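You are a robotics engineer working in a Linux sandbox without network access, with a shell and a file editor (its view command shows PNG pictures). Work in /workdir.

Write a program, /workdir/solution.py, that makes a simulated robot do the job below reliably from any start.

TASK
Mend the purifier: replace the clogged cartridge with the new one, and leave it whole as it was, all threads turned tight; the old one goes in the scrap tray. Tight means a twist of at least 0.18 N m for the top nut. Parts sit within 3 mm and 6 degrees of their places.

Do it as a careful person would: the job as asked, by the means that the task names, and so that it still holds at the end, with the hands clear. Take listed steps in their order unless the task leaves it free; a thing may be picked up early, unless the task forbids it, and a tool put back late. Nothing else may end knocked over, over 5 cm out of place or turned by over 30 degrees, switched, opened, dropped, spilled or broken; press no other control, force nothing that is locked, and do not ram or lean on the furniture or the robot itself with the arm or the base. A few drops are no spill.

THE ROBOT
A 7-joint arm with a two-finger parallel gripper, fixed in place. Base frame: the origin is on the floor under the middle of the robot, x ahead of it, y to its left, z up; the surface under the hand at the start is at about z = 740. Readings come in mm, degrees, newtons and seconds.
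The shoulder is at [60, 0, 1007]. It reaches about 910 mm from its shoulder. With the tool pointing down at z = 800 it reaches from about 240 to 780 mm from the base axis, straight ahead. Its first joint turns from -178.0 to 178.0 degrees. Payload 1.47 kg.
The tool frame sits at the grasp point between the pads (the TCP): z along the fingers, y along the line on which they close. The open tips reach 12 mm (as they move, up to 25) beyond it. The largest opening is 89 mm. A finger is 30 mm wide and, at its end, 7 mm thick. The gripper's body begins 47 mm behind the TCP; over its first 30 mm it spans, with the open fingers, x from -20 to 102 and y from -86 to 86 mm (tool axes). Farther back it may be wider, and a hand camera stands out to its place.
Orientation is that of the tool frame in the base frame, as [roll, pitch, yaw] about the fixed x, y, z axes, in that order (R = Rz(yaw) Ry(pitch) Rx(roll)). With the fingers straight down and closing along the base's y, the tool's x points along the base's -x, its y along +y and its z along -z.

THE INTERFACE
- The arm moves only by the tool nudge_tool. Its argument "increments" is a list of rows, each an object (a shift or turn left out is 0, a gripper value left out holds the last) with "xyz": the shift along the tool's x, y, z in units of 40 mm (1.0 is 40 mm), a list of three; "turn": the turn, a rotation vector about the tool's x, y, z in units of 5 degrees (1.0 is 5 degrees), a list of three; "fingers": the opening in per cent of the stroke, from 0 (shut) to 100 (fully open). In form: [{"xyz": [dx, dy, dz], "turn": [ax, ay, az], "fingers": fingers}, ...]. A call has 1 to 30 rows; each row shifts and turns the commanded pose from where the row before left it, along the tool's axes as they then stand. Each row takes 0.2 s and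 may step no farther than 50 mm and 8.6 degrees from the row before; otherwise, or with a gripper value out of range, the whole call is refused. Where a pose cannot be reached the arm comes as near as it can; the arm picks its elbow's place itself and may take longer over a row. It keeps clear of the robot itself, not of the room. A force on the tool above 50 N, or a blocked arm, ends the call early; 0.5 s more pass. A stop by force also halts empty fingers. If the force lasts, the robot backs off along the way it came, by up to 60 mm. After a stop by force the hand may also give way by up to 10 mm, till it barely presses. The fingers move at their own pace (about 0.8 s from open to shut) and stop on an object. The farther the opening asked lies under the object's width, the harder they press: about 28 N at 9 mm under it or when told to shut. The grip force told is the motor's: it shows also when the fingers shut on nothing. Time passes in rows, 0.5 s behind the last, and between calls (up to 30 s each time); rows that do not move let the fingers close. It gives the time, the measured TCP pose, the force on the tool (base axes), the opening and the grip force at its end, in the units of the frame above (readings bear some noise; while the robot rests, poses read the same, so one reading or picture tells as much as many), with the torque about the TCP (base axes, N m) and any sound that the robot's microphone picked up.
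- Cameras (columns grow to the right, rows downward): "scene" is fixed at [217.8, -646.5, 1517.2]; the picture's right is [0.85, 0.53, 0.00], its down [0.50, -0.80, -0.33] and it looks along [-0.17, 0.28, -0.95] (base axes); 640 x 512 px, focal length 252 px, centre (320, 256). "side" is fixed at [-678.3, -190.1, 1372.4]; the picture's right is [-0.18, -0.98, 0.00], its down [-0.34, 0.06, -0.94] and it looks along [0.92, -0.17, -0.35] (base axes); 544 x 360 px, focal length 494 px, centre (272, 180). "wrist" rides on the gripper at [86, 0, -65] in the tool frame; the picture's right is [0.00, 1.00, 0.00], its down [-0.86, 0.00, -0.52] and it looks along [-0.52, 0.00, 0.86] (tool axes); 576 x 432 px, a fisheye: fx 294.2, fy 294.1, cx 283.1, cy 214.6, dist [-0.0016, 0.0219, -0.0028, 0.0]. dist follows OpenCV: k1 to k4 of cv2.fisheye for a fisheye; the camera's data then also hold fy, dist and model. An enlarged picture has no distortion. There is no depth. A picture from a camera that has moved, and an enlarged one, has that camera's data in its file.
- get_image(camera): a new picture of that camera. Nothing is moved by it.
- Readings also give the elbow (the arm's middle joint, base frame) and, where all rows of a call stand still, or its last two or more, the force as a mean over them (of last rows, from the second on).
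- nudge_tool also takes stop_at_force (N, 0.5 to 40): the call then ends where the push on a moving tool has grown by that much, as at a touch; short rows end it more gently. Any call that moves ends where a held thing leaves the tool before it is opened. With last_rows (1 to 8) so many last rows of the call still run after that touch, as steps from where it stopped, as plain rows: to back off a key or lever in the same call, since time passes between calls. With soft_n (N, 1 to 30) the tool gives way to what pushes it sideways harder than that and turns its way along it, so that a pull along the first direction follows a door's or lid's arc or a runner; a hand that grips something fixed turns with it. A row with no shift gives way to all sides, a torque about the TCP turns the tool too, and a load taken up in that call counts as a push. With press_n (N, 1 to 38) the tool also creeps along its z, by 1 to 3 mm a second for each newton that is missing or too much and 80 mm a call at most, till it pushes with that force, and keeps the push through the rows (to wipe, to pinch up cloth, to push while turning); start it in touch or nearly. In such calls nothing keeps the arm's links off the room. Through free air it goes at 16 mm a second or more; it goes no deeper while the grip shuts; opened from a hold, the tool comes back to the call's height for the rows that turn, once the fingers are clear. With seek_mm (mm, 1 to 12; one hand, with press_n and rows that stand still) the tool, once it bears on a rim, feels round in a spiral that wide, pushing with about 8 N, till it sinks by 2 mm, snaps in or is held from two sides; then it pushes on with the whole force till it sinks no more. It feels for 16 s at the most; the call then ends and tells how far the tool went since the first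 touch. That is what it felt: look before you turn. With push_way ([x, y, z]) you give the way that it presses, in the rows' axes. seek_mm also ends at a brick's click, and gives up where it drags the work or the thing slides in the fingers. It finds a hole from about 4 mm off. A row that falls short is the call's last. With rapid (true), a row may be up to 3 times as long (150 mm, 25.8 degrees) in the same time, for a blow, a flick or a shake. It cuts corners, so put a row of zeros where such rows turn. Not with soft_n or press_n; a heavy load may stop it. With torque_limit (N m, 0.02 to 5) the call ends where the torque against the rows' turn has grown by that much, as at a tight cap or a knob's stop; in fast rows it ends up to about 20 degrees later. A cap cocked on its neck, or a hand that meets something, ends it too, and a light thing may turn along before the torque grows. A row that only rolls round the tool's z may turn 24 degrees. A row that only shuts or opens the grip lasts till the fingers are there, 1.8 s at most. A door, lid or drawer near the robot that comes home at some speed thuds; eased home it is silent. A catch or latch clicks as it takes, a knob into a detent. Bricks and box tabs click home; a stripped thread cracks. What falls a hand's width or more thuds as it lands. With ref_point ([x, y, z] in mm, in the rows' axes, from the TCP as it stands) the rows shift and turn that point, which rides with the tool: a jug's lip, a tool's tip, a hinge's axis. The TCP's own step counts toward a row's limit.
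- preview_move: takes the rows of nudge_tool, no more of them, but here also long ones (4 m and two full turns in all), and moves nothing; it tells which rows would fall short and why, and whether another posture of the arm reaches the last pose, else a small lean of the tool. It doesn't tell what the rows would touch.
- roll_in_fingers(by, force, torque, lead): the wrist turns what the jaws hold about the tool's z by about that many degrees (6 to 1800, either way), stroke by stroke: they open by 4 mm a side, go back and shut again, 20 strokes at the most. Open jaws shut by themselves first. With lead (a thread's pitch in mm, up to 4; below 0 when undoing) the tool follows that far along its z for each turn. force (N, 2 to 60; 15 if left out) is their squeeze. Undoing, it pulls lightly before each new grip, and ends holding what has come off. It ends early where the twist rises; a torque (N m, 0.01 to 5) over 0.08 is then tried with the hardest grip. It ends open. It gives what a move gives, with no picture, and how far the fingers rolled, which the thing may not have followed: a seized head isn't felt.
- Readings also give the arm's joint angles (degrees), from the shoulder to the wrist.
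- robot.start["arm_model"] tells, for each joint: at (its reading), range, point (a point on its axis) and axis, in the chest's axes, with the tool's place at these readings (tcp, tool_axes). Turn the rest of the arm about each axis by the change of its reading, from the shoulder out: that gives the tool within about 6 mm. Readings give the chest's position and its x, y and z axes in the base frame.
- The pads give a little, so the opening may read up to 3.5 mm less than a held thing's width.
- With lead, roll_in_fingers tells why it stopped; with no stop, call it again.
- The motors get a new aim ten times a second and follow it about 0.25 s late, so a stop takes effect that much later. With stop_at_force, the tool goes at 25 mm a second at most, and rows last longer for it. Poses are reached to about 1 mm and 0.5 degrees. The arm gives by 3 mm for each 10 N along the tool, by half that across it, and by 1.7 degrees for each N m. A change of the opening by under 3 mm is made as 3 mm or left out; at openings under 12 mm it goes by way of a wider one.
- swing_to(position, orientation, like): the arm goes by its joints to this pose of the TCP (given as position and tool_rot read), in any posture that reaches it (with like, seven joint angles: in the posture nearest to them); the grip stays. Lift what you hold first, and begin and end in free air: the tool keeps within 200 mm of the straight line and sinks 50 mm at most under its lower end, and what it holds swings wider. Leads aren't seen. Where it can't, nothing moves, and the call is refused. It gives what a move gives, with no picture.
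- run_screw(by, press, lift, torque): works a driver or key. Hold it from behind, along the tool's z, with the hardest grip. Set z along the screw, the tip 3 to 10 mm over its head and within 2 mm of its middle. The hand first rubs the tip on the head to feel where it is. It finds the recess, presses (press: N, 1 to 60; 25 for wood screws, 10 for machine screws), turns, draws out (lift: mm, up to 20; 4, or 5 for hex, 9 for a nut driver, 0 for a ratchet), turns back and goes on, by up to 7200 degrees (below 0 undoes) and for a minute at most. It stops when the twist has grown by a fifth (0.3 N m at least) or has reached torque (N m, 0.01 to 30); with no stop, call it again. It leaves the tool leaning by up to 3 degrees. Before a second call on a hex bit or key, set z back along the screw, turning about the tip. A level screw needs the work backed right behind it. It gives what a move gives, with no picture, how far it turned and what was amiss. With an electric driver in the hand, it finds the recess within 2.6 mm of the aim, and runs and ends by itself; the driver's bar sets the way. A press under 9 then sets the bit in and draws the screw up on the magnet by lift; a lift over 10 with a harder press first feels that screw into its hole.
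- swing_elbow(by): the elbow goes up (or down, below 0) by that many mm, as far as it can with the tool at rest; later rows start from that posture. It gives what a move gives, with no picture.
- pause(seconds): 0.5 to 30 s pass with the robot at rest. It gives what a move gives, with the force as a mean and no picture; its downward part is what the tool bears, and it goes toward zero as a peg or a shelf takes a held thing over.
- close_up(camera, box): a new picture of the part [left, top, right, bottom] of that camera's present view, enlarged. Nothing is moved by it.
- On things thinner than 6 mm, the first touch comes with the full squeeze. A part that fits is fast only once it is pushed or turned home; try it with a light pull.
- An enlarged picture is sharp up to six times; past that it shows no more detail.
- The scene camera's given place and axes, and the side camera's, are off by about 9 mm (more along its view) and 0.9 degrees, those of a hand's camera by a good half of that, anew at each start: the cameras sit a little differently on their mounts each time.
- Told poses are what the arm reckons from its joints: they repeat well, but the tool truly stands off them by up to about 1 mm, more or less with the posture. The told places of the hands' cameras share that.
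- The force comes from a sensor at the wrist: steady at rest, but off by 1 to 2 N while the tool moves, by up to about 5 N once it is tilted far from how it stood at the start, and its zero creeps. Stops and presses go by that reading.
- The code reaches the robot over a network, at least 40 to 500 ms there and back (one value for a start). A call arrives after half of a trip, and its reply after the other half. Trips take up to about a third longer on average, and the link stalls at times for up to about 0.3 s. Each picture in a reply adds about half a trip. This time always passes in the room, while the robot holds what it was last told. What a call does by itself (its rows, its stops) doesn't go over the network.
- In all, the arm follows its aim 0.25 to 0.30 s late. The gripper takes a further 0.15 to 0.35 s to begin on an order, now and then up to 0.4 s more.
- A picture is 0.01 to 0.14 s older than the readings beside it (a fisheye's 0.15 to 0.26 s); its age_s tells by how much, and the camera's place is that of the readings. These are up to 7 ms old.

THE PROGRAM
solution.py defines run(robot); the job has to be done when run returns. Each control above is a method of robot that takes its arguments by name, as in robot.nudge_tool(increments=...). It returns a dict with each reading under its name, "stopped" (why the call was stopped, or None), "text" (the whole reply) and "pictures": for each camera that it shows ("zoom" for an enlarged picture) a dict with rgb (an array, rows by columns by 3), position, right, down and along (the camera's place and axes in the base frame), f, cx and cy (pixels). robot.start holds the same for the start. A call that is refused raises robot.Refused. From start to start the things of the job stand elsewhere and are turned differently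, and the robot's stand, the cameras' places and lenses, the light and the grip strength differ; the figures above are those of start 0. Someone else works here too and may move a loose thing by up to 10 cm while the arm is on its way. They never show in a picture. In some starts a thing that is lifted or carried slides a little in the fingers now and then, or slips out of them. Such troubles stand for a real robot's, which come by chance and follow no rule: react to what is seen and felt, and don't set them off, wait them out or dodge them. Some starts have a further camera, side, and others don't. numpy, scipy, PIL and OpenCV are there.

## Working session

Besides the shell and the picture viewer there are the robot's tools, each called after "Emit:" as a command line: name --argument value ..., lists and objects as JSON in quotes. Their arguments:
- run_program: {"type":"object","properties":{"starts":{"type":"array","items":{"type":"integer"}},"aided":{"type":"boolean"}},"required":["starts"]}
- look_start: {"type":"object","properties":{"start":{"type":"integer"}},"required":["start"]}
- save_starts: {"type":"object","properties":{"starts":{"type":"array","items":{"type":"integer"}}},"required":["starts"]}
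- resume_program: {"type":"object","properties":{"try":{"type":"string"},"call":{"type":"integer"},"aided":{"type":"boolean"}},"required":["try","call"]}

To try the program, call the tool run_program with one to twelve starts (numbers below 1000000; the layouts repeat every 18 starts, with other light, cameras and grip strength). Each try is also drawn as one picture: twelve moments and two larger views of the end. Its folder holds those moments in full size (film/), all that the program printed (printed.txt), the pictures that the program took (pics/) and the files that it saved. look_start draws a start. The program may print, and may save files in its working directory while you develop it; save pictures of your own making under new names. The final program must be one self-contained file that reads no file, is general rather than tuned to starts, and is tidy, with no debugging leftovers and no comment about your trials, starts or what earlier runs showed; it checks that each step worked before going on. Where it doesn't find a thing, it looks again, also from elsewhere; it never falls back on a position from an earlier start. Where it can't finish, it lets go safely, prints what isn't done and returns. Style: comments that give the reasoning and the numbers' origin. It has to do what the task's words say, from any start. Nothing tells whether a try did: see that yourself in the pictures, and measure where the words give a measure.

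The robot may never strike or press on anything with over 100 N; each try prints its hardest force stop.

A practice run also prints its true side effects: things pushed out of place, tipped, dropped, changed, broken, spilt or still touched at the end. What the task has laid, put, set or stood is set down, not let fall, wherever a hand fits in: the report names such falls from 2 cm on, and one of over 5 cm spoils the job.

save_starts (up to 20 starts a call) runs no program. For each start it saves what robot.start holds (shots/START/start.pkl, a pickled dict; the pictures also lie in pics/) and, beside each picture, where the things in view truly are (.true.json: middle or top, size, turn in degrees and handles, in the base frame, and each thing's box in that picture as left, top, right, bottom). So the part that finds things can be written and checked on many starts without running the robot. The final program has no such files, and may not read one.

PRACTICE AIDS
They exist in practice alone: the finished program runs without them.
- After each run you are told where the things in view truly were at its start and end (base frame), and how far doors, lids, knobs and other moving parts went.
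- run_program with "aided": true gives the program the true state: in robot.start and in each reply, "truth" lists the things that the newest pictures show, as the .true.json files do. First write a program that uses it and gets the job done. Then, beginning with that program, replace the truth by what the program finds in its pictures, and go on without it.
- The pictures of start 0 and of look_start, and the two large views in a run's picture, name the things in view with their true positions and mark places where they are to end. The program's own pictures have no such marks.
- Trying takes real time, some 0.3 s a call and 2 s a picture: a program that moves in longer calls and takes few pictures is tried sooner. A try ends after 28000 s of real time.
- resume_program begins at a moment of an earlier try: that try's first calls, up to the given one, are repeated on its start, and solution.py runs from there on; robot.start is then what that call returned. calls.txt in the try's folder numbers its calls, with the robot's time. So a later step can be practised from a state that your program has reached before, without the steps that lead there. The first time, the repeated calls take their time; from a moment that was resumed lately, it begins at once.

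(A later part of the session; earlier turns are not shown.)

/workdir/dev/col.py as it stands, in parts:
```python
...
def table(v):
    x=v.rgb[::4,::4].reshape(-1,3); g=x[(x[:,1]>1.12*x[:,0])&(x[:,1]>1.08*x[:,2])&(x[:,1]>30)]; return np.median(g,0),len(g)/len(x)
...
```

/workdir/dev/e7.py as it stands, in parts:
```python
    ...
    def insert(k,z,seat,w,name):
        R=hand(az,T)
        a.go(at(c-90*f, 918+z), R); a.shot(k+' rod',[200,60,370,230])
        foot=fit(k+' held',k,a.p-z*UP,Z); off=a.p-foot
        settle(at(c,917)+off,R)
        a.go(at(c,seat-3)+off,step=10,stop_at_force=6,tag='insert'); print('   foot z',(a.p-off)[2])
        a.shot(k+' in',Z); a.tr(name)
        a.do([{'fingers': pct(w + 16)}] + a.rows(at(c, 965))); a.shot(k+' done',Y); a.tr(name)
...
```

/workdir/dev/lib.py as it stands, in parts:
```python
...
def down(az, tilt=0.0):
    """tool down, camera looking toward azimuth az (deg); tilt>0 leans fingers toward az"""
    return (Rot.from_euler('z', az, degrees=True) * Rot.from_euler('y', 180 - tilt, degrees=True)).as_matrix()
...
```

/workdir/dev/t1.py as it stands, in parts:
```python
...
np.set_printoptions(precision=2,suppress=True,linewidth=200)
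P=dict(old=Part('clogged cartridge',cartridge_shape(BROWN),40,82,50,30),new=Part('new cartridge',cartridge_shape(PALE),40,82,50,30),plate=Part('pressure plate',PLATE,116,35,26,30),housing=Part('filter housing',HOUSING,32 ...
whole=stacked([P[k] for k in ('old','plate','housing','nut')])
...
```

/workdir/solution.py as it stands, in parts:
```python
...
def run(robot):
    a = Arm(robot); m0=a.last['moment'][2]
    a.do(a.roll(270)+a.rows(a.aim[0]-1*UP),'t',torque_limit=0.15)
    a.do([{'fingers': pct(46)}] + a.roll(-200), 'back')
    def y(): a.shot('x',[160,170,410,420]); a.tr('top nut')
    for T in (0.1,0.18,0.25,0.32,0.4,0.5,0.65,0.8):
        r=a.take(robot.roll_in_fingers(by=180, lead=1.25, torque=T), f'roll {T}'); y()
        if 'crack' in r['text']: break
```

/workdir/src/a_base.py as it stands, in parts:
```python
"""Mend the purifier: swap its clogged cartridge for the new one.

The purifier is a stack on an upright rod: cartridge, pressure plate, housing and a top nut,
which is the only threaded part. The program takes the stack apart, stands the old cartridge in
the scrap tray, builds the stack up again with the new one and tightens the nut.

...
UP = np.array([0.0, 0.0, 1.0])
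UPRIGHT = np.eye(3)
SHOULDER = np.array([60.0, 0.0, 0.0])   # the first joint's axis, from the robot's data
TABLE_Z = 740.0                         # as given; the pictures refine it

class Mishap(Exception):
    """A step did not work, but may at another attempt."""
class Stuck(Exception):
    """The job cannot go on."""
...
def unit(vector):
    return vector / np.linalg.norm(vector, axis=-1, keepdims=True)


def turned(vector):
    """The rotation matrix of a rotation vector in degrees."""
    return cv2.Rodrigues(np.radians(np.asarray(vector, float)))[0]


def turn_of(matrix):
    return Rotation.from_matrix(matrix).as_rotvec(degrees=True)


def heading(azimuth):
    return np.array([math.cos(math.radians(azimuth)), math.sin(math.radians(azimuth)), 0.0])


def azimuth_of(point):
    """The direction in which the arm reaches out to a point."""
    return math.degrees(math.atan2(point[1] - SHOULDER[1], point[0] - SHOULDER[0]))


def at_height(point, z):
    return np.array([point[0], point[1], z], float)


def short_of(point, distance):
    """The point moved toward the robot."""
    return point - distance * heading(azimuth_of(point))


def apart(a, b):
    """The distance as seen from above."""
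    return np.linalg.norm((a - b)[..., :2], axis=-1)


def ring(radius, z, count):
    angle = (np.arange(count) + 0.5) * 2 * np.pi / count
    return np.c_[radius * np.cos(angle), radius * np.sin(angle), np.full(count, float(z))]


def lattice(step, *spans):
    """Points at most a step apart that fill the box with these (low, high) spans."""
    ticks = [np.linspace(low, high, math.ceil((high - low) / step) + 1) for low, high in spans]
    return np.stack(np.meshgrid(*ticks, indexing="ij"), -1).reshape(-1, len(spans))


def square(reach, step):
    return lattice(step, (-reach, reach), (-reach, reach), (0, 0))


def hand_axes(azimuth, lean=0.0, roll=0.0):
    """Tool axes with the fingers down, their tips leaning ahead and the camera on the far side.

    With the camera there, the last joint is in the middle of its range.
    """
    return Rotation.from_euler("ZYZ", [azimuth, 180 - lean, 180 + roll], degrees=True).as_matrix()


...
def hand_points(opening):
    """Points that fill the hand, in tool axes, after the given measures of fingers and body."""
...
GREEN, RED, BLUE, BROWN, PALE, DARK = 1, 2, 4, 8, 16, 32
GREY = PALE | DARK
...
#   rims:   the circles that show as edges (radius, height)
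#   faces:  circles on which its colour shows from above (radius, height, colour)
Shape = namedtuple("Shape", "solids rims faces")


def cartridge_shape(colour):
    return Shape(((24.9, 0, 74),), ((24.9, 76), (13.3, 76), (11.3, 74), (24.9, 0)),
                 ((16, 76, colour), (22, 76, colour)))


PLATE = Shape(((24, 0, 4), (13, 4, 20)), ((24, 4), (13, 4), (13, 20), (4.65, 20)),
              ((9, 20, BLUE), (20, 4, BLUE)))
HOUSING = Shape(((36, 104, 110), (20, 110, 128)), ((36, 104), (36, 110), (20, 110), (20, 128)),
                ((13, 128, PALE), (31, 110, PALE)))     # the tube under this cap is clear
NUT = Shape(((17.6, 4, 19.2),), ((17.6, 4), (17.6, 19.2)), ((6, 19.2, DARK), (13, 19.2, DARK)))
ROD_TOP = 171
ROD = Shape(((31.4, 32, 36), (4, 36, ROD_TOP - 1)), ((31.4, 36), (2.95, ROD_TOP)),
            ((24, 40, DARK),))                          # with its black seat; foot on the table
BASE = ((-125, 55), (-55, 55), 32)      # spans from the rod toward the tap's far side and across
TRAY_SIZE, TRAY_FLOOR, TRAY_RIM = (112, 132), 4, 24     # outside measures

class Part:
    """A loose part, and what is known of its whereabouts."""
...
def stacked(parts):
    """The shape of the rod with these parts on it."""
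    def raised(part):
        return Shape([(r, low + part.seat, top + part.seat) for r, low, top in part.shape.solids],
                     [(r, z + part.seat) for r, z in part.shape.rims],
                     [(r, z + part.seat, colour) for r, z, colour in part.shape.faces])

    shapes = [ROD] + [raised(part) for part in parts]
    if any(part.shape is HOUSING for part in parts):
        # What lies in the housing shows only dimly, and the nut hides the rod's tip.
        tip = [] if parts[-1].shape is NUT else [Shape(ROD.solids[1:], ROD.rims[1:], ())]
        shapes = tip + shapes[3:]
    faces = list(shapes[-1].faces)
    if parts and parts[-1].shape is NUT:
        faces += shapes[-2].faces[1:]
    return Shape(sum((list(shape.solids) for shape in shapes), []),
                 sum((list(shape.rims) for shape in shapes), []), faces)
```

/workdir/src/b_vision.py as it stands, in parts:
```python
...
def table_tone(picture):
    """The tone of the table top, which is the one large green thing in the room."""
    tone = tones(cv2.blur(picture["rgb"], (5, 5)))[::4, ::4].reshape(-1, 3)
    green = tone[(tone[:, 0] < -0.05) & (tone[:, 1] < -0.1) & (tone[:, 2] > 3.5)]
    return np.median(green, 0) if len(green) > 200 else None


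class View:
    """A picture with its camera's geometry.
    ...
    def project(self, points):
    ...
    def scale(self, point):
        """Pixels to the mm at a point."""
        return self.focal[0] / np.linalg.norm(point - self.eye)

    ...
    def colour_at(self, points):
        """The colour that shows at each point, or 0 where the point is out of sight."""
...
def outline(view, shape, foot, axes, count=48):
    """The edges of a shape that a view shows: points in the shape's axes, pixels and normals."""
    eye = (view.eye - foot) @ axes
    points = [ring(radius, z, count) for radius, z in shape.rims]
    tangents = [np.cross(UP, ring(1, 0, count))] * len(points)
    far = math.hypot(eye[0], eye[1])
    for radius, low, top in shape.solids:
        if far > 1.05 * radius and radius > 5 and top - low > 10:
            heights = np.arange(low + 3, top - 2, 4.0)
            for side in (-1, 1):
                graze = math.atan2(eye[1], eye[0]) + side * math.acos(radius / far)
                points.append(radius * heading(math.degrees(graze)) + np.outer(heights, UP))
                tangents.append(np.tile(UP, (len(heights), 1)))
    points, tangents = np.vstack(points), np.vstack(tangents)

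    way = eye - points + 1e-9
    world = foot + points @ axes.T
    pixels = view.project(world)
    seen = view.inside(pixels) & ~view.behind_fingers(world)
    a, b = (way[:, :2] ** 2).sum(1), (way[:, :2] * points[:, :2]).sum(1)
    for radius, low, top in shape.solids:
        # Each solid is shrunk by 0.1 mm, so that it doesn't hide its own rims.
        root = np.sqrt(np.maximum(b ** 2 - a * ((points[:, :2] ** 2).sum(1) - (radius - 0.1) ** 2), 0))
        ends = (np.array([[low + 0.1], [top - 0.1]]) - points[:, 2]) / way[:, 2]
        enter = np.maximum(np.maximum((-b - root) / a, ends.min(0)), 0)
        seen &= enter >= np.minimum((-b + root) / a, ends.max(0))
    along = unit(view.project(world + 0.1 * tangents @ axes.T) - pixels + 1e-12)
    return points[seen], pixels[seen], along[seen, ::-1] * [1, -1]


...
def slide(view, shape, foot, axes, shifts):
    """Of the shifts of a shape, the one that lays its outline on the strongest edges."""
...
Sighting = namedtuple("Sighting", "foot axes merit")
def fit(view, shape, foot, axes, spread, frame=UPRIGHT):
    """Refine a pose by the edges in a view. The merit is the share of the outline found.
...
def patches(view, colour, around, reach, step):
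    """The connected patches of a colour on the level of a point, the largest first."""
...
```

```bash
cd /workdir; python3 - <<'E'
import re
s=open('src/a_base.py').read()
s=s.replace('''#   faces:  circles on which its colour shows from above (radius, height, colour)
Shape = namedtuple("Shape", "solids rims faces")''','''#   faces:  circles on which its colour shows from above (radius, height, colour)
#   screens: cylinders of other things that may hide it
Shape = namedtuple("Shape", "solids rims faces screens", defaults=[()])''')
s=s.replace('''BASE = ((-125, 55), (-55, 55), 32)      # spans from the rod toward the tap's far side and across
''','''BASE_SPANS, BASE_TOP = ((-55, 125), (-55, 55)), 32      # from the rod: toward the tap, and across
TAP_SPANS = ((95, 150), (22, 22))                       # its arch is as high as the rod
''')
s=s.replace('''    return Shape(sum((list(shape.solids) for shape in shapes), []),
                 sum((list(shape.rims) for shape in shapes), []), faces)
''','''    return Shape(sum((list(shape.solids) for shape in shapes), []),
                 sum((list(shape.rims) for shape in shapes), []), faces)
''')
open('src/a_base.py','w').write(s)
s=open('src/b_vision.py').read()
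s=s.replace('''    for radius, low, top in shape.solids:
        # Each solid''','''    for radius, low, top in (*shape.solids, *shape.screens):
        # Each solid''')
s=s.replace("if far > 1.05 * radius and radius > 5 and top - low > 10:","if far > 1.05 * radius and top - low > 10:")
s=s.rstrip()+'''


def base_axes(view, rod):
    """The purifier's axes, x toward the tap: those that lay its base's edge between grey and green."""
    def border(margin):
        points = lattice(10, *[(low - margin, high + margin) for low, high in BASE_SPANS])
        edge = ((points == points.min(0)) | (points == points.max(0))).any(1)
        return np.c_[points[edge], np.full(edge.sum(), BASE_TOP)]

    def match(axes):
        inner, outer = (view.colour_at(rod + border(margin) @ axes.T) for margin in (-8, 12))
        return (inner & GREY > 0).mean() + (outer == GREEN).mean()

    return max((turned(yaw * UP) for yaw in range(0, 360, 3)), key=match)


'''
open('src/b_vision.py','w').write(s)
E
cat > src/c_arm.py <<'E'
# ----------------------------------------------------------------------------------------- arm

class Kinematics:
    """The arm's model, to tell beforehand which poses it reaches."""

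    def __init__(self, start):
        model = start["arm_model"]
        self.rest, self.limits = np.array(model["at"], float), np.array(model["range"], float)
        chest = np.array(start["chest position"], float)
        self.points, self.tcp = chest + model["point"], chest + model["tcp"]
        self.joint_axes = unit(np.array(model["axis"], float))
        self.tool_axes = np.array(model["tool_axes"], float).T

    def forward(self, angles):
        turn, shift, points, axes = np.eye(3), np.zeros(3), [], []
        for point, axis, change in zip(self.points, self.joint_axes, angles - self.rest):
            points.append(turn @ point + shift)
            axes.append(turn @ axis)
            joint = turned(axes[-1] * change)
            turn, shift = joint @ turn, joint @ (shift - points[-1]) + points[-1]
        return turn @ self.tcp + shift, turn @ self.tool_axes, np.array(points), np.array(axes)

    def posture(self, tcp, axes):
        """Joint angles with the elbow up that give this pose, or None."""
        angles = np.array([azimuth_of(tcp), 10, 0, 70, 0, 60, 0], float)
        ease = np.array([1, 1, 0.3, 1, 1, 1, 1])    # the third joint would tip the elbow sideways
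        for _ in range(60):
            place, turn, points, joints = self.forward(angles)
            # A turn is weighed by the way it makes at 300 mm, about the length of the hand.
            miss = np.r_[tcp - place, 300 * np.radians(turn_of(axes @ turn.T))]
            if np.linalg.norm(miss) < 0.2:
                return angles
            slopes = np.r_[np.cross(joints, place - points).T, 300 * joints.T] * ease
            change = np.degrees(slopes.T @ np.linalg.solve(slopes @ slopes.T + 100 * np.eye(6), miss))
            change *= ease * min(1, 15 / np.abs(change).max())
            angles = np.clip(angles + change, *self.limits.T)
        return None

    def reaches(self, tcp, axes):
        return self.posture(tcp, axes) is not None

    def nearest(self, tcp, axes):
        """The point itself, or the nearest one toward or from the robot that the arm reaches."""
        way = 1 if apart(tcp, SHOULDER) > 500 else -1
        for back in range(0, 300, 6):
            if self.reaches(short_of(tcp, way * back), axes):
                return short_of(tcp, way * back)
        raise Mishap("the place is out of reach")


def fingers(opening):
    """A row that sets the opening, given in mm of the stroke of 88.7."""
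    return {"fingers": float(np.clip(opening / 0.887, 0, 100))}


def rolls(angle):
    """Rows that roll the tool about its z, by the 24 degrees that such a row may turn."""
    count = math.ceil(abs(angle) / 24)
    return [{"turn": [0.0, 0.0, angle / count / 5]}] * count


def rows_between(start, end, step=45.0):
    """Rows along the straight way between two poses, within the limits of 50 mm and 8.6 degrees."""
    shift, turn = end[0] - start[0], turn_of(start[1].T @ end[1])
    count = max(1, math.ceil(np.linalg.norm(shift) / step), math.ceil(np.linalg.norm(turn) / 8))
    return [{"xyz": (shift @ start[1] @ turned(turn * i / count) / count / 40).tolist(),
             "turn": (turn / count / 5).tolist()} for i in range(count)]


REST = [{}, {}]     # the arm follows 0.3 s late, and a picture is up to 0.26 s old


class Arm:
    """Moves in the base frame. Each move starts from the measured pose, so errors don't add up."""

    def __init__(self, robot):
        self.robot = robot
        self.model = Kinematics(robot.start)
        self.holding = None     # the width of the thing in the fingers
        self.note(robot.start)

    def note(self, reply):
        self.reply = reply
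        self.tcp = np.array(reply["position"], float)
        self.axes = Rotation.from_euler("xyz", reply["tool_rot"], degrees=True).as_matrix()
        self.opening = reply["width"]
        self.push = reply["ft_force"][2]

    def do(self, rows, **options):
        """Run rows, and tell whether they ran to their end."""
        for first in range(0, len(rows), 30):
            self.note(self.robot.nudge_tool(increments=rows[first:first + 30], **options))
            # The pads give by up to 3.5 mm; fingers that are closer than that have lost the thing.
            if self.holding and self.opening < self.holding - 5:
                self.holding = None
                raise Mishap("it slipped out of the fingers")
            if self.reply["stopped"]:
                return False
        return True

    def move(self, *poses, opening=None, step=45.0):
        """Go through free air, by way of these poses."""
        rows = []
        for start, end in zip(((self.tcp, self.axes),) + poses, poses):
            rows += rows_between(start, end, step)
        if opening is not None:
            rows[0].update(fingers(opening))
        if not self.do(rows + REST):
            raise Mishap(f"a move was cut short: {self.reply['stopped']}")

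    def settle(self, tcp, axes):
        """Go to a pose closely. The joints stick by some 0.5 mm, so a correction may be needed."""
        for _ in range(4):
            self.move((tcp, axes))
            if apart(self.tcp, tcp) < 0.5:
                return

    def feel(self, tcp, force, gentle=12.0):
        """Go straight toward a point till something is touched. Tell whether nothing was.

        The first and last stretch go in short rows, since a stop takes effect 0.3 s late.
        """
        before, way = self.push, tcp - self.tcp
        ends = way * min(0.5, gentle / max(np.linalg.norm(way), 1e-6))
        marks = [(point, self.axes) for point in (self.tcp, self.tcp + ends, tcp - ends, tcp)]
        rows = [row for start, end, step in zip(marks, marks[1:], (2, 45, 2))
                for row in rows_between(start, end, step)]
        done = self.do(rows + REST, stop_at_force=force)
        # A touch in the very last row is not reported as a stop, but shows in the readings.
        return done and np.linalg.norm(self.tcp - tcp) < 2.5 and abs(self.push - before) < force

    def roll(self, angle):
        if not self.do(rolls(angle) + REST):
            raise Mishap(f"a roll was cut short: {self.reply['stopped']}")

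    def swing(self, tcp, axes):
        """Go by the joints to a pose high over the table, and into the elbow-up posture."""
        tcp = self.model.nearest(tcp, axes)
        self.note(self.robot.swing_to(
            position=tcp.tolist(), like=self.model.posture(tcp, axes).tolist(),
            orientation=Rotation.from_matrix(axes).as_euler("xyz", degrees=True).tolist()))
        self.do(REST)

    def close(self, width):
        """Shut the fingers, and tell whether they hold something of this width."""
        self.do([fingers(0)])
        if abs(self.opening - width) < 3:
            self.holding = self.opening
        return self.holding is not None

    def open(self, opening):
        self.holding = None
        self.do([fingers(opening)])


E
cat > src/d_job.py <<'E'
# ----------------------------------------------------------------------------------------- job

HOVER = 45          # over a grip, the finger tips clear the part's top by 20 mm
SPARE = 16          # the fingers open by so much more than a part's width
STAND_OFF = 75      # from so far short of a place, the camera sees it past the held part
PITCH = 1.25        # the rod is 8 mm thick, with a metric thread
STROKE = 300        # of the last joint's 350 degrees
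TIGHT = 0.4         # N m: twice what is asked for, since the wrist's reading is noisy
ATTEMPTS = 6


class Job:
    def __init__(self, robot):
        self.robot, self.arm = robot, Arm(robot)
        # Leaning by 30 degrees, the hand keeps its body clear of the rod and its camera looks
        # straight down. The nut is held upright, to be turned by the last joint. The grips put
        # the ends of the fingers on the upper 15 mm of each part.
        self.old = Part("clogged cartridge", cartridge_shape(BROWN), 40, 82, 49.6, 30)
        self.new = Part("new cartridge", cartridge_shape(PALE), 40, 82, 49.6, 30)
        self.plate = Part("pressure plate", PLATE, 116, 35, 26, 30)
        self.housing = Part("housing", HOUSING, 32, 140, 40, 30)
        self.nut = Part("top nut", NUT, 160, 26.5, 35.4, 0)
        self.parts = [self.old, self.new, self.plate, self.housing, self.nut]
        self.stack = [self.old, self.plate, self.housing, self.nut]
        self.table = TABLE_Z
        self.rod = self.base_axes = self.tray = None
        self.held = self.hold = None        # the part in the hand, and its pose in tool axes
        self.mount = np.zeros(6)
        self.tone = table_tone(robot.start["pictures"]["wrist"])
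        self.lens = View(robot.start["pictures"]["wrist"], None)
        self.lens_pose = self.arm.tcp, self.arm.axes
        self.floor_plan = None

    # ---- looking

    def view(self, picture):
        if self.tone is None:
            self.tone = table_tone(picture)
        hand = self.arm.tcp, self.arm.axes, self.arm.opening
        return View(picture, np.zeros(3) if self.tone is None else self.tone, self.mount, hand)

    def wide(self):
        return self.view(self.robot.get_image(camera="wrist")["pictures"]["wrist"])

    def zoom(self, point, radius):
        """An enlarged picture of the ball round a point."""
        tcp, axes = self.lens_pose
        same = tcp + axes @ ((point - self.arm.tcp) @ self.arm.axes)
        half = min(radius * self.lens.scale(same), 200)
        middle = np.clip(self.lens.project(same), half, self.lens.size - half)
        box = [int(value) for value in (*(middle - half), *(middle + half))]
        return self.view(self.robot.close_up(camera="wrist", box=box)["pictures"]["zoom"])

    def look_down(self, point, height):
        """A wide picture from straight over a point, or from as near as the arm gets."""
        axes = hand_axes(azimuth_of(point), 30)
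        self.travel(at_height(short_of(point, 42), self.table + height), axes)   # camera's offset
        return self.wide()

    def lookouts(self):
        """Directions to look in: first beside the tray, if a fixed camera shows it, then all round."""
        first = azimuth_of(self.arm.tcp)
        for name, picture in self.robot.start["pictures"].items():
            tone = table_tone(picture)
            if name != "side" and tone is not None:
                reds = patches(View(picture, tone), RED, at_height(SHOULDER, self.table), 900, 10)
                if reds and len(reds[0]) > 50:      # half of the tray's area
                    first = azimuth_of(reds[0].mean(0)) - 25
                    break
        return [first + turn for turn in (0, 45, -45, 90, -90) if abs(first + turn) < 130]

    def survey(self):
        """Find the purifier, and from over it the tray, the new cartridge and the free table."""
        whole = stacked(self.stack)
        for azimuth in self.lookouts():
            # From 530 mm over the table, the camera takes in all of it that the arm can reach.
            self.arm.swing(at_height(SHOULDER + 480 * heading(azimuth), self.table + 430),
                           hand_axes(azimuth, 30))
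            view = self.wide()
            seen = find(view, whole, at_height(view.eye, self.table), 420, least=0.4)
            if seen and self.confirm(seen.foot, view):
                return
        raise Stuck("the purifier was not found")

    def confirm(self, foot, overview):
        """Look closely at the purifier's top, and learn from it how the camera truly sits."""
        whole, azimuth = stacked(self.stack), azimuth_of(foot)
        top = self.nut.seat + self.nut.height
        self.arm.move((short_of(foot, 30) + (top + 56) * UP, hand_axes(azimuth, 30)))
        views = [self.zoom(foot + top * UP, 70)]
        seen = find(views[0], whole, foot, 25, least=0.4)
        if not seen:
            return False
        # The camera's error turns with the hand, while the purifier stays: that tells them apart.
        foot = seen.foot
        self.arm.move((short_of(foot, 20) + (top + 36) * UP, hand_axes(azimuth)))
        for roll in (0, -120, 240):
            if roll:
                self.arm.roll(roll)
            views.append(self.zoom(foot + self.nut.seat * UP, 62))
        seen, mount = calibrate([overview] + views, whole, foot)
        if seen.merit < 0.4:
            return False
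        self.mount, self.rod, self.table = mount, seen.foot, seen.foot[2]
        self.base_axes = base_axes(overview, self.rod)
        self.floor_plan = overview
        self.tray = find_tray(overview, self.rod, 600)
        seen = find(overview, self.new.shape, self.rod, 500)
        self.new.foot = seen and at_height(seen.foot, self.table)
        return True

    def search(self, finder, near, name):
        """Apply a finder to pictures from ever farther up and round a point, till it finds."""
        places = [(near, 260, 160), (near, 430, 420)]
        for turn in (0, -30, 30, -60, 60):
            places.append((SHOULDER + 520 * heading(azimuth_of(self.rod) + turn), 430, 420))
        for point, height, reach in places:
            view = self.look_down(point, height)
            found = finder(view, at_height(point, self.table), reach)
            if found is not None:
                return found
        raise Stuck(f"the {name} was not found")

    def locate_rod(self, view):
        """Check in a close view that the purifier stands where it did; follow it if not."""
        whole = stacked(self.stack)
        seen = find(view, whole, self.rod, 12, least=0.35)
        if not seen:
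            self.rod = at_height(self.search(lambda *where: find(where[0], whole, *where[1:], 0.4),
                                             self.rod, "purifier").foot, self.table)
            raise Mishap("the purifier was not seen in its place")
        # The parts have up to 2 mm of play on the rod, so only the rod's own edges count.
        rod = ROD._replace(screens=whole.solids)
        if self.housing in self.stack:
            rod = rod._replace(rims=ROD.rims[1:], solids=ROD.solids[1:])
        _, foot = slide(view, rod, at_height(seen.foot, self.table), UPRIGHT, square(2.5, 0.5))
        own = fit(view, rod, foot, UPRIGHT, (2, 2, 0.5, 0, 0, 0))
        if own.merit > 0.5 and apart(own.foot, self.rod) > 1:
            self.rod = at_height(own.foot, self.table)
        elif apart(seen.foot, self.rod) > 3:
            self.rod = at_height(seen.foot, self.table)

    # ---- keeping clear

    def posts(self, without=None):
        """What stands on the table, as upright cylinders: rows of x, y, radius and top."""
        def of_purifier(spans, radius, height):
            places = self.rod[:2] + lattice(2 * radius / 1.5, *spans) @ self.base_axes[:2, :2].T
            return [(*place, radius, self.table + height) for place in places]

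        inner = [(low + 12, high - 12) for low, high in BASE_SPANS]
        posts = of_purifier(inner, 17, BASE_TOP) + of_purifier(TAP_SPANS, 9, ROD_TOP)
        posts.append((*self.rod[:2], self.housing.radius, self.table + ROD_TOP))
        if self.tray is not None:
            posts.append((*self.tray[:2], math.hypot(*TRAY_SIZE) / 2, self.table + TRAY_RIM))
        for part in self.parts:
            if part not in (*self.stack, self.held, without) and part.foot is not None:
                posts.append((*part.foot[:2], part.radius, part.foot[2] + part.height))
        return np.array(posts)

    def room(self, tcp, axes, opening, posts):
        """The least distance between the hand in this pose and the posts."""
        points = (tcp + hand_points(opening) @ axes.T)[:, None]
        return np.maximum(apart(points, posts) - posts[:, 2], points[..., 2] - posts[:, 3]).min()

    def clear_height(self):
        """The TCP's height at which the hand and what it holds pass over the purifier."""
        top = self.nut.seat + self.nut.height if self.nut in self.stack else ROD_TOP
        below = 30 if self.held is None else max(30, -(self.arm.axes @ self.hold.foot)[2])
        return self.table + top + 10 + below

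    def travel(self, tcp, axes, opening=None):
        """Go up, across and down to a pose."""
        arm = self.arm
        level = max(self.clear_height(), tcp[2])
        way = [(arm.model.nearest(at_height(tcp, level), axes), axes),
               (arm.model.nearest(tcp, axes), axes)]
        if arm.tcp[2] < self.clear_height() - 2:
            up = at_height(arm.tcp, self.clear_height())
            way.insert(0, (arm.model.nearest(up, arm.axes), arm.axes))
        arm.move(*way, opening=opening)

    def way_in(self, part):
        """The hand's axes for a grip on a loose part: straight from the robot, if there is room."""
        tcp, posts = part.foot + part.grip * UP, self.posts(without=part)
        options = []
        for lean in (part.lean, 45) if part.lean else (0,):
            for turn in (0, -20, 20, -40, 40, -60, 60, -80, 80):
                axes = hand_axes(azimuth_of(tcp) + turn, lean)
                room = self.room(tcp, axes, part.width + SPARE, posts)
                options.append((min(room, 15) - abs(turn) / 20 - abs(lean - part.lean) / 3, axes))
        for _, axes in sorted(options, key=lambda option: -option[0]):
            if self.arm.model.reaches(tcp, axes):
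                return axes
        raise Mishap(f"the {part.name} is out of reach")

    def free_site(self, part, refused):
        """A place for a part on the bare table, near the purifier, with room for the hand."""
        sites = self.rod + square(360, 20)
        reach = apart(sites, SHOULDER)
        sites = sites[(reach > 440) & (reach < 660)]
        # Fingers and links span up to 86 mm to a side; 140 also leaves room for the neighbour.
        others = [other.foot for other in self.parts
                  if other is not part and other not in self.stack and other.foot is not None]
        for place, distance in [(foot, 140) for foot in others] + [(site, 60) for site in refused]:
            sites = sites[apart(sites, place) > distance]
        posts = self.posts()
        sites = sites[(apart(sites[:, None], posts) - posts[:, 2]).min(1) > part.radius + 40]
        shown = self.floor_plan.colour_at(sites[:, None] + np.vstack([ring(r, 0, 16) for r in (20, 45, 70)]))
        sites = sites[((shown == GREEN) | (shown == 0)).mean(1) > 0.97]
        for site in sorted(sites, key=lambda site: apart(site, self.rod)):
            axes = hand_axes(azimuth_of(site), part.lean)
            if self.room(site + part.grip * UP, axes, part.width + SPARE, posts) > 25:
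                return site
        raise Stuck(f"there is no free place for the {part.name}")

    # ---- holding

    def take(self, part):
        """Grip a part, on the rod or on the table, and lift it clear."""
        arm = self.arm
        if part in self.stack:
            part.foot = self.rod + part.seat * UP
            axes = hand_axes(azimuth_of(self.rod), part.lean)
        else:
            self.locate(part)
            axes = self.way_in(part)
        self.travel(part.foot + (part.grip + HOVER) * UP, axes, part.width + SPARE)
        view = self.zoom(part.foot + part.height * UP, part.radius + 35)
        seen = find(view, part.shape, part.foot, 12, least=0.4)
        if not seen:
            if part in self.stack:
                self.locate_rod(view)
            raise Mishap(f"the {part.name} is not where it was")
        part.foot = at_height(seen.foot, part.foot[2])
        arm.settle(part.foot + (part.grip + 30) * UP, axes)
        if not arm.feel(part.foot + part.grip * UP, 5, gentle=4):
            raise Mishap(f"the fingers met something on their way to the {part.name}")
        self.grip(part)
        self.lift(part)

    def locate(self, part):
        def finder(view, around, reach):
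            seen = find(view, part.shape, around, reach)
            return seen and at_height(seen.foot, self.table)

        part.foot = self.search(finder, self.rod if part.foot is None else part.foot, part.name)

    def grip(self, part):
        arm = self.arm
        if not arm.close(part.width):
            arm.open(part.width + SPARE)
            raise Mishap(f"the fingers did not close on the {part.name}")
        foot = (part.foot - arm.tcp) @ arm.axes * [1, 0, 1]     # the fingers centre it
        self.held, self.hold = part, Sighting(foot, arm.axes.T @ part.axes, 1.0)

    def lift(self, part):
        arm = self.arm
        if not arm.feel(arm.tcp + 10 * UP, 6):
            self.release()
            raise Mishap(f"the {part.name} is stuck")
        if part in self.stack:
            clear = self.table + ROD_TOP + 8
            arm.move((arm.tcp + (clear - self.held_foot()[2]) * UP, arm.axes), step=20)
            self.check_hold()
            if self.held_foot()[2] < clear - 2:
                arm.move((arm.tcp + (clear - self.held_foot()[2]) * UP, arm.axes))
            self.stack.remove(part)

    def held_foot(self):
        return self.arm.tcp + self.arm.axes @ self.hold.foot

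    def check_hold(self):
        """See how the part lies in the fingers. Between the pads it can shift and tip."""
        arm, part = self.arm, self.held
        foot, axes = self.held_foot(), arm.axes @ self.hold.axes
        view = self.zoom(foot + axes @ (part.height * UP), part.radius + 25)
        tries = []
        for tip in range(-30, 31, 6):
            tipped = turned(tip * arm.axes[:, 1]) @ axes
            start = foot + (axes - tipped) @ (part.height * UP)
            shifts = lattice(1.5, (-15, 15), (0, 0), (-15, 15)) @ arm.axes.T
            score, start = slide(view, part.shape, start, tipped, shifts)
            tries.append((score, start, tipped))
        same = fit(view, part.shape, foot, axes, (2, 0.5, 2, 0, 0, 0), arm.axes)
        moved = max((fit(view, part.shape, start, tipped, (3, 0.5, 3, 0, 5, 0), arm.axes)
                     for _, start, tipped in sorted(tries, key=lambda entry: -entry[0])[:3]),
                    key=lambda seen: seen.merit)
        seen = moved if moved.merit > same.merit + 0.1 else same
        log("hold", part.name, same, moved, foot, axes, arm)
        if part is self.nut and seen is same and np.linalg.norm(same.foot - foot) < 3:
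            return
        self.hold = Sighting((seen.foot - arm.tcp) @ arm.axes, arm.axes.T @ seen.axes, seen.merit)

    def pose_for(self, foot, roll=0.0):
        """The hand's pose that holds the part upright with its foot at a point."""
        axis = self.hold.axes[:, 2]
        axes = hand_axes(azimuth_of(foot), math.degrees(math.atan2(axis[0], -axis[2])), roll)
        return foot - axes @ self.hold.foot, axes

    def carry(self, foot):
        self.travel(*self.pose_for(foot))

    def release(self):
        """Open the fingers and draw them up off the part."""
        part, self.held = self.held, None
        self.arm.open(part.width + SPARE)
        up = self.arm.model.nearest(self.arm.tcp + HOVER * UP, self.arm.axes)
        self.arm.move((up, self.arm.axes), step=20)

    def set_down(self, place):
        """Stand the held part on a flat place, and see that it stands."""
        part = self.held
        self.carry(place + 30 * UP)
        self.check_hold()
        self.arm.move(self.pose_for(place + 12 * UP), step=10)
        touched = not self.arm.feel(self.pose_for(place - 8 * UP)[0], 3)
        part.foot, part.axes = at_height(self.held_foot(), place[2]), UPRIGHT
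        if not touched or self.held_foot()[2] > place[2] + 5:
            raise Mishap(f"the {part.name} did not come down on its place")
        self.release()
        view = self.zoom(part.foot + part.height * UP, part.radius + 35)
        seen = find(view, part.shape, part.foot, 12, least=0.4)
        if not seen:
            raise Mishap(f"the {part.name} does not stand where it was put")
        part.foot = at_height(seen.foot, place[2])

    # ---- the steps

    def put_aside(self, part):
        refused = []
        while True:
            site = self.free_site(part, refused)
            self.carry(short_of(site, STAND_OFF) + (ROD_TOP + 10) * UP)
            shown = self.wide().colour_at(site + np.vstack([ring(r, 0, 24) for r in (10, 25, 40)]))
            if (shown != GREEN).mean() < 0.1:
                return self.set_down(site)
            refused.append(site)

    def scrap(self, part):
        def finder(view, around, reach):
            return find_tray(view, around, reach + 100)

        near = self.rod if self.tray is None else self.tray
        # The whole tray shows past the cartridge from twice the usual stand-off.
        self.carry(at_height(short_of(near, 2 * STAND_OFF), self.table + ROD_TOP + 10))
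        self.tray = finder(self.wide(), at_height(near, self.table), 160)
        if self.tray is None:
            self.tray = self.search(lambda view, around, reach: finder(view, around, reach),
                                    short_of(near, STAND_OFF), "scrap tray")
        self.set_down(self.tray)

    def thread_on(self, part):
        """Lower the held part over the rod on to its seat; the nut as far as its thread."""
        arm = self.arm
        tip = self.table + ROD_TOP
        self.carry(at_height(short_of(self.rod, STAND_OFF), tip + 10))
        self.locate_rod(self.zoom(at_height(self.rod, tip - 40), 75))
        self.check_hold()
        arm.move(self.pose_for(at_height(self.rod, tip + 6)))
        if part is self.nut:
            arm.roll(-STROKE / 2)
        roll = -STROKE / 2 if part is self.nut else 0
        arm.settle(*self.pose_for(at_height(self.rod, tip + 6), roll))
        # The nut's boss takes 4 mm of the rod before the thread begins.
        seat = tip - 4 if part is self.nut else self.table + part.seat
        arm.feel(arm.tcp + (seat - 5 - self.held_foot()[2]) * UP, 4)
        log("seat", part.name, self.held_foot()[2] - seat)
        if self.held_foot()[2] > seat + 2.5:
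            raise Mishap(f"the {part.name} did not go down over the rod")
        self.stack.append(part)
        if part is not self.nut:
            self.release()

    def comes_off(self):
        """Pull lightly at the nut. 4 N leaves the purifier, which weighs 13, on the table."""
        arm = self.arm
        start = arm.tcp
        if arm.feel(start + 5 * UP, 4) and arm.tcp[2] > start[2] + 3.5:
            return True
        if arm.tcp[2] > start[2] + 1:
            arm.move((at_height(arm.tcp, start[2]), arm.axes))
        return False

    def stroke(self, way):
        """Turn the gripped nut, following its thread: way is 1 to tighten and -1 to undo.

        The hand leads by 1 mm, or 3 N, so that the thread catches or parts.
        """
        lead = [{"xyz": [0.0, 0.0, way * length / 40]} for length in (1.0, PITCH * STROKE / 360)]
        return self.arm.do(lead[:1] + rolls(way * STROKE) + lead[1:], **(
            {"torque_limit": 0.15} if way > 0 else {}))

    def regrip(self, way):
        """Let go of the nut, roll back against a stroke and grip it again."""
        arm = self.arm
        arm.holding = None
        back = [{"xyz": [0.0, 0.0, -way / 40]}] + rolls(-way * STROKE)
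        if not arm.do([fingers(self.nut.width + 10)] + back) or not arm.close(self.nut.width):
            raise Mishap("the fingers lost the nut")

    def unscrew(self):
        """Undo the nut and lift it off. Returns the number of strokes that it took."""
        arm, nut = self.arm, self.nut
        nut.foot = self.rod + nut.seat * UP
        axes = hand_axes(azimuth_of(self.rod), 0, STROKE / 2)
        arm.move((nut.foot + (nut.grip + 12) * UP, axes), opening=nut.width + 2 * SPARE)
        arm.settle(nut.foot + nut.grip * UP, axes)
        self.grip(nut)
        for strokes in range(1, 15):
            if not self.stroke(-1):
                raise Mishap("the nut could not be turned")
            if self.comes_off():
                break
            self.regrip(-1)
        else:
            raise Stuck("the nut does not come off")
        foot = self.rod + (ROD_TOP + 1) * UP
        self.hold = self.hold._replace(foot=np.array([0, 0, arm.tcp[2] - foot[2]]))
        arm.move((arm.tcp + 6 * UP, arm.axes))
        arm.roll(STROKE / 2)
        self.stack.remove(nut)
        return strokes

    def screw(self, strokes):
        arm = self.arm
        for _ in range(strokes - 2):
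            if not self.stroke(1):
                break
            self.regrip(1)
        self.held = arm.holding = None
        for _ in range(5):
            arm.note(self.robot.roll_in_fingers(by=720, lead=PITCH, torque=TIGHT))
            if "rose to the torque" in (arm.reply["stopped"] or ""):
                break
        arm.open(self.nut.width + SPARE)
        arm.move((arm.tcp + 15 * UP, arm.axes))

    def shift(self, part, deliver):
        """Take a part and deliver it, starting afresh after a mishap."""
        for _ in range(ATTEMPTS):
            try:
                if self.held is not part:
                    self.take(part)
                return deliver(part)
            except Mishap as mishap:
                print(f"{part.name}: {mishap}")
                if not self.arm.holding:
                    self.held = None
                    self.arm.open(88)
                    log("lost", self)
        raise Stuck(f"the {part.name} could not be moved")

    def mend(self):
        self.survey()
        strokes = self.unscrew()
        self.shift(self.nut, self.put_aside)
        self.travel(self.rod + 260 * UP, hand_axes(azimuth_of(self.rod), 30))
        self.arm.swing(self.arm.tcp, self.arm.axes)
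        self.shift(self.housing, self.put_aside)
        self.shift(self.plate, self.put_aside)
        self.shift(self.old, self.scrap)
        for part in (self.new, self.plate, self.housing, self.nut):
            self.shift(part, self.thread_on)
        self.screw(strokes)


def run(robot):
    job = Job(robot)
    try:
        job.mend()
        print("The purifier is mended.")
    except (Stuck, Mishap, robot.Refused) as reason:
        print(f"Not done: {reason}")
E
cat > src/z_dev.py <<'E'


# ======== development harness (not part of the final program)
import pickle, time, traceback
np.set_printoptions(precision=1, suppress=True, linewidth=200)
_run = run
_out = []
def log(tag, *a):
    if tag == 'hold':
        name, same, moved, foot, axes, arm = a
        f = lambda s: f"d={(s.foot + s.axes[:,2]*0 - foot) @ arm.axes} tip={turn_of(s.axes @ axes.T) @ arm.axes[:,1]:.1f} m={s.merit:.2f}"
        _say(f"  hold {name}: same {f(same)} | moved {f(moved)}")
    elif tag == 'lost':
        pass
    else:
        _say('  ' + tag + ' ' + ' '.join(f'{x:.2f}' if isinstance(x, float) else str(x) for x in a))
def _say(s):
    _out.append(s)
_print = print
def print(*a):
    _say('!! ' + ' '.join(map(str, a))); _print(f'[{_spy.n}]', *a)
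class _Spy:
    def __init__(s, robot):
        s.robot = robot; s.start = robot.start; s.Refused = robot.Refused; s.calls = []; s.n = 0; s.t0 = time.time()
    def __getattr__(s, name):
        def call(**kw):
            r = getattr(s.robot, name)(**kw); s.n += 1
            import sys
            who = []; f = sys._getframe(1)
            while f and len(who) < 5:
                if f.f_code.co_name not in ('do', '<lambda>', 'view', 'mend', 'run'): who.append(f.f_code.co_name)
                if f.f_code.co_name == 'mend': break
                f = f.f_back
            s.calls.append((name, kw, {k: v for k, v in r.items()}, who))
            if 'position' in r and name not in ('get_image', 'close_up'):
                _say(f"{s.n} t={r['time_s']} {'<'.join(who)} p={r['position']} F={r['ft_force']} w={r['width']} {(r['stopped'] or '')[:110]} {r.get('sound') or ''}{' OOR' if 'out of reach' in r['text'] else ''}")
            else:
                _say(f"{s.n} {name} {'<'.join(who)} " + '; '.join(f"{t['name'][:5]} {t.get('centre', t.get('top'))}{' T%s' % t['tilt'] if t.get('tilt') else ''}" for t in r.get('truth', []) if t['name'] != 'purifier base'))
            return r
        return call
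def _traced(fn, show):
    def g(*a, **k):
        r = fn(*a, **k); _say('  ' + fn.__name__ + ' ' + show(r)); return r
    return g
find = _traced(find, lambda r: 'None' if r is None else f'{r.foot} {r.merit:.2f}')
find_tray = _traced(find_tray, str)
calibrate = _traced(calibrate, lambda r: f'{r[0].foot} {r[0].merit:.2f} {np.round(r[1], 2).tolist()}')
def run(robot):
    global _spy
    _spy = _Spy(robot)
    try:
        _run(_spy)
    except Exception:
        print(traceback.format_exc())
    finally:
        open('log.txt', 'w').write('\n'.join(_out) + '\n')
        pickle.dump((robot.start, _spy.calls), open('calls.pkl', 'wb'))
        _print(f'calls {_spy.n}, real {time.time() - _spy.t0:.0f} s')
E
cat > mk.sh <<'E'
#!/bin/sh
# mk.sh dev|final
cd /workdir
if [ "$1" = final ]; then cat src/a_base.py src/b_vision.py src/c_arm.py src/d_job.py | grep -v '^ *log(' > solution.py
else cat src/a_base.py src/b_vision.py src/c_arm.py src/d_job.py src/z_dev.py $2 > solution.py; fi
python3 -m py_compile solution.py && wc -l solution.py
E
chmod +x mk.sh; ./mk.sh dev; python3 -m pyflakes solution.py 2>&1 | head; python3 - <<'E'
import sys; sys.path.insert(0,'/workdir')
import pickle,time
from solution import *
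class R: pass
for i in range(18):
    r=R(); r.start=pickle.load(open(f'/workdir/shots/{i}/start.pkl','rb')); t=time.time()
    j=Job(r); l=j.lookouts(); 
    m=j.arm.model
    print_=__builtins__.print
    print_(i,np.round(l[0]),m.reaches(np.array([60+693.,0,944]),hand_axes(0)),m.nearest(np.array([60+820.,0,1000]),hand_axes(0,30)),m.nearest(np.array([60+250.,0,1060]),hand_axes(0,30)),round(time.time()-t,2))
for l in (0,30,-20):
    a=hand_axes(20,l); ax=a.T@UP; print_(l,math.degrees(math.atan2(ax[0],-ax[2])))
E
```

```text
1171 solution.py
python3.13: No module named pyflakes
0 -47.0 True [ 874.    0. 1000.] [ 310.    0. 1060.] 0.15
1 -61.0 True [ 874.    0. 1000.] [ 310.    0. 1060.] 0.11
2 -5.0 True [ 874.    0. 1000.] [ 310.    0. 1060.] 0.11
3 -34.0 True [ 874.    0. 1000.] [ 310.    0. 1060.] 0.12
4 8.0 True [ 874.    0. 1000.] [ 310.    0. 1060.] 0.12
5 1.0 True [ 874.    0. 1000.] [ 310.    0. 1060.] 0.12
6 -56.0 True [ 874.    0. 1000.] [ 310.    0. 1060.] 0.12
7 0.0 True [ 874.    0. 1000.] [ 310.    0. 1060.] 0.11
8 -18.0 True [ 874.    0. 1000.] [ 310.    0. 1060.] 0.12
9 -59.0 True [ 874.    0. 1000.] [ 310.    0. 1060.] 0.11
10 11.0 True [ 874.    0. 1000.] [ 310.    0. 1060.] 0.11
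11 -57.0 True [ 874.    0. 1000.] [ 310.    0. 1060.] 0.11
12 -53.0 True [ 874.    0. 1000.] [ 310.    0. 1060.] 0.11
13 -51.0 True [ 874.    0. 1000.] [ 310.    0. 1060.] 0.11
14 -58.0 True [ 874.    0. 1000.] [ 310.    0. 1060.] 0.11
15 35.0 True [ 874.    0. 1000.] [ 310.    0. 1060.] 0.11
16 15.0 True [ 874.    0. 1000.] [ 310.    0. 1060.] 0.12
17 -12.0 True [ 874.    0. 1000.] [ 310.    0. 1060.] 0.12
0 7.016709298534876e-15
30 29.999999999999996
-20 -19.999999999999996
```

Emit:
run_program --starts '[2,9,15,4]' --aided true

```text
start 2: the program ran to its end; ended at 102 s after 46 calls; force stops 0; side effects: purifier nut is still touched; picture: runs/012_start2/film.png
truly, at the start (base frame, mm): new cartridge middle [673.0, -275.0, 778.0], turned -101.0 degrees; pressure plate middle [658.0, -50.0, 866.0], turned -90.0 degrees; filter housing middle [658.0, -50.0, 836.0], turned -90.0 degrees; top nut middle [658.0, -50.0, 910.0], turned -90.0 degrees; clogged cartridge middle [658.0, -50.0, 818.0], turned -90.0 degrees; scrap tray top [658.0, 240.0, 744.0], turned -90.0 degrees; purifier base middle [668.0, -100.0, 825.0], turned -90.0 degrees
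truly, at the end (base frame, mm): new cartridge middle [673.0, -275.0, 778.0], turned -101.0 degrees; pressure plate middle [658.0, -50.0, 866.0], turned -90.0 degrees; filter housing middle [658.0, -50.0, 836.0], turned -90.0 degrees; top nut middle [658.0, -50.0, 930.0], turned 2.0 degrees; clogged cartridge middle [658.0, -50.0, 818.0], turned -90.0 degrees; scrap tray top [658.0, 240.0, 744.0], turned -90.0 degrees; purifier base middle [668.0, -100.0, 825.0], turned -90.0 degrees; leaflet middle [875.0, -89.0, 873.0], turned -96.0 degrees; scrap tray middle [658.0, 240.0, 752.0], turned -90.0 degrees
[46] Traceback (most recent call last):
  File "solution.py", line 1165, in run
    _run(_spy)
    ~~~~^^^^^^
  File "solution.py", line 1110, in run
    job.mend()
    ~~~~~~~~^^
  File "solution.py", line 1096, in mend
    self.shift(self.nut, self.put_aside)
    ~~~~~~~~~~^^^^^^^^^^^^^^^^^^^^^^^^^^
  File "solution.py", line 1084, in shift
    return deliver(part)
  File "solution.py", line 972, in put_aside
    site = self.free_site(part, refused)
  File "solution.py", line 847, in free_site
    sites = sites[(apart(sites[:, None], posts) - posts[:, 2]).min(1) > part.radius + 40]
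                   ~~~~~^^^^^^^^^^^^^^^^^^^^^^^
  File "solution.py", line 68, in apart
    return np.linalg.norm((a - b)[..., :2], axis=-1)
                           ~~^~~
ValueError: operands could not be broadcast together with shapes (386,1,3) (49,4) 

calls 46, real 178 s

start 9: the program ran to its end; ended at 108 s after 46 calls; force stops 0; side effects: purifier nut is still touched; picture: runs/012_start9/film.png
truly, at the start (base frame, mm): new cartridge middle [239.0, -801.0, 778.0], turned -85.0 degrees; pressure plate middle [395.0, -536.0, 866.0], turned -135.0 degrees; filter housing middle [395.0, -536.0, 836.0], turned -135.0 degrees; top nut middle [395.0, -536.0, 910.0], turned -135.0 degrees; clogged cartridge middle [395.0, -536.0, 818.0], turned -135.0 degrees; scrap tray top [600.0, -331.0, 744.0], turned -135.0 degrees
truly, at the end (base frame, mm): new cartridge middle [239.0, -801.0, 778.0], turned -85.0 degrees; pressure plate middle [395.0, -536.0, 866.0], turned -135.0 degrees; filter housing middle [395.0, -536.0, 836.0], turned -135.0 degrees; top nut middle [396.0, -537.0, 930.0], turned -44.0 degrees; clogged cartridge middle [395.0, -536.0, 818.0], turned -135.0 degrees; scrap tray top [600.0, -331.0, 744.0], turned -135.0 degrees; purifier base middle [366.0, -579.0, 825.0], turned -135.0 degrees; leaflet middle [586.0, -696.0, 873.0], turned -122.0 degrees; scrap tray middle [600.0, -331.0, 752.0], turned -135.0 degrees
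[46] Traceback (most recent call last):
  File "solution.py", line 1165, in run
    _run(_spy)
    ~~~~^^^^^^
  File "solution.py", line 1110, in run
    job.mend()
    ~~~~~~~~^^
  File "solution.py", line 1096, in mend
    self.shift(self.nut, self.put_aside)
    ~~~~~~~~~~^^^^^^^^^^^^^^^^^^^^^^^^^^
  File "solution.py", line 1084, in shift
    return deliver(part)
  File "solution.py", line 972, in put_aside
    site = self.free_site(part, refused)
  File "solution.py", line 847, in free_site
    sites = sites[(apart(sites[:, None], posts) - posts[:, 2]).min(1) > part.radius + 40]
                   ~~~~~^^^^^^^^^^^^^^^^^^^^^^^
  File "solution.py", line 68, in apart
    return np.linalg.norm((a - b)[..., :2], axis=-1)
                           ~~^~~
ValueError: operands could not be broadcast together with shapes (405,1,3) (49,4) 

calls 46, real 197 s

start 15: the program ran to its end; ended at 125 s after 46 calls; force stops 0; side effects: purifier nut is still touched; picture: runs/012_start15/film.png
truly, at the start (base frame, mm): new cartridge middle [773.0, 265.0, 778.0], turned 136.0 degrees; pressure plate middle [607.0, 395.0, 866.0], turned -45.0 degrees; filter housing middle [607.0, 395.0, 836.0], turned -45.0 degrees; top nut middle [607.0, 395.0, 910.0], turned -45.0 degrees; clogged cartridge middle [607.0, 395.0, 818.0], turned -45.0 degrees; scrap tray top [402.0, 600.0, 744.0], turned -45.0 degrees
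truly, at the end (base frame, mm): new cartridge middle [773.0, 265.0, 778.0], turned 136.0 degrees; pressure plate middle [607.0, 395.0, 866.0], turned -45.0 degrees; filter housing middle [607.0, 395.0, 836.0], turned -45.0 degrees; top nut middle [608.0, 395.0, 930.0], turned 49.0 degrees; clogged cartridge middle [607.0, 395.0, 818.0], turned -45.0 degrees; scrap tray top [402.0, 600.0, 744.0], turned -45.0 degrees; purifier base middle [649.0, 366.0, 825.0], turned -45.0 degrees; leaflet middle [764.0, 678.0, 873.0], turned -53.0 degrees; scrap tray middle [402.0, 600.0, 752.0], turned -45.0 degrees
[46] Traceback (most recent call last):
  File "solution.py", line 1165, in run
    _run(_spy)
    ~~~~^^^^^^
  File "solution.py", line 1110, in run
    job.mend()
    ~~~~~~~~^^
  File "solution.py", line 1096, in mend
    self.shift(self.nut, self.put_aside)
    ~~~~~~~~~~^^^^^^^^^^^^^^^^^^^^^^^^^^
  File "solution.py", line 1084, in shift
    return deliver(part)
  File "solution.py", line 972, in put_aside
    site = self.free_site(part, refused)
  File "solution.py", line 847, in free_site
    sites = sites[(apart(sites[:, None], posts) - posts[:, 2]).min(1) > part.radius + 40]
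                   ~~~~~^^^^^^^^^^^^^^^^^^^^^^^
  File "solution.py", line 68, in apart
    return np.linalg.norm((a - b)[..., :2], axis=-1)
                           ~~^~~
ValueError: operands could not be broadcast together with shapes (350,1,3) (49,4) 

calls 46, real 209 s

start 4: the program ran to its end; ended at 112 s after 46 calls; force stops 0; side effects: purifier nut is still touched; picture: runs/012_start4/film.png
truly, at the start (base frame, mm): new cartridge middle [661.0, -229.0, 778.0], turned -34.0 degrees; pressure plate middle [658.0, 100.0, 866.0], turned -90.0 degrees; filter housing middle [658.0, 100.0, 836.0], turned -90.0 degrees; top nut middle [658.0, 100.0, 910.0], turned -90.0 degrees; clogged cartridge middle [658.0, 100.0, 818.0], turned -90.0 degrees; scrap tray top [658.0, 390.0, 744.0], turned -90.0 degrees
truly, at the end (base frame, mm): new cartridge middle [661.0, -229.0, 778.0], turned -34.0 degrees; pressure plate middle [658.0, 100.0, 866.0], turned -90.0 degrees; filter housing middle [658.0, 100.0, 836.0], turned -90.0 degrees; top nut middle [658.0, 100.0, 930.0], turned -4.0 degrees; clogged cartridge middle [658.0, 100.0, 818.0], turned -90.0 degrees; scrap tray top [658.0, 390.0, 744.0], turned -90.0 degrees; purifier base middle [668.0, 50.0, 825.0], turned -90.0 degrees; leaflet middle [902.0, 171.0, 873.0], turned -101.0 degrees; scrap tray middle [658.0, 390.0, 752.0], turned -90.0 degrees
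[46] Traceback (most recent call last):
  File "solution.py", line 1165, in run
    _run(_spy)
    ~~~~^^^^^^
  File "solution.py", line 1110, in run
    job.mend()
    ~~~~~~~~^^
  File "solution.py", line 1096, in mend
    self.shift(self.nut, self.put_aside)
    ~~~~~~~~~~^^^^^^^^^^^^^^^^^^^^^^^^^^
  File "solution.py", line 1084, in shift
    return deliver(part)
  File "solution.py", line 972, in put_aside
    site = self.free_site(part, refused)
  File "solution.py", line 847, in free_site
    sites = sites[(apart(sites[:, None], posts) - posts[:, 2]).min(1) > part.radius + 40]
                   ~~~~~^^^^^^^^^^^^^^^^^^^^^^^
  File "solution.py", line 68, in apart
    return np.linalg.norm((a - b)[..., :2], axis=-1)
                           ~~^~~
ValueError: operands could not be broadcast together with shapes (383,1,3) (49,4) 

calls 46, real 197 s
```

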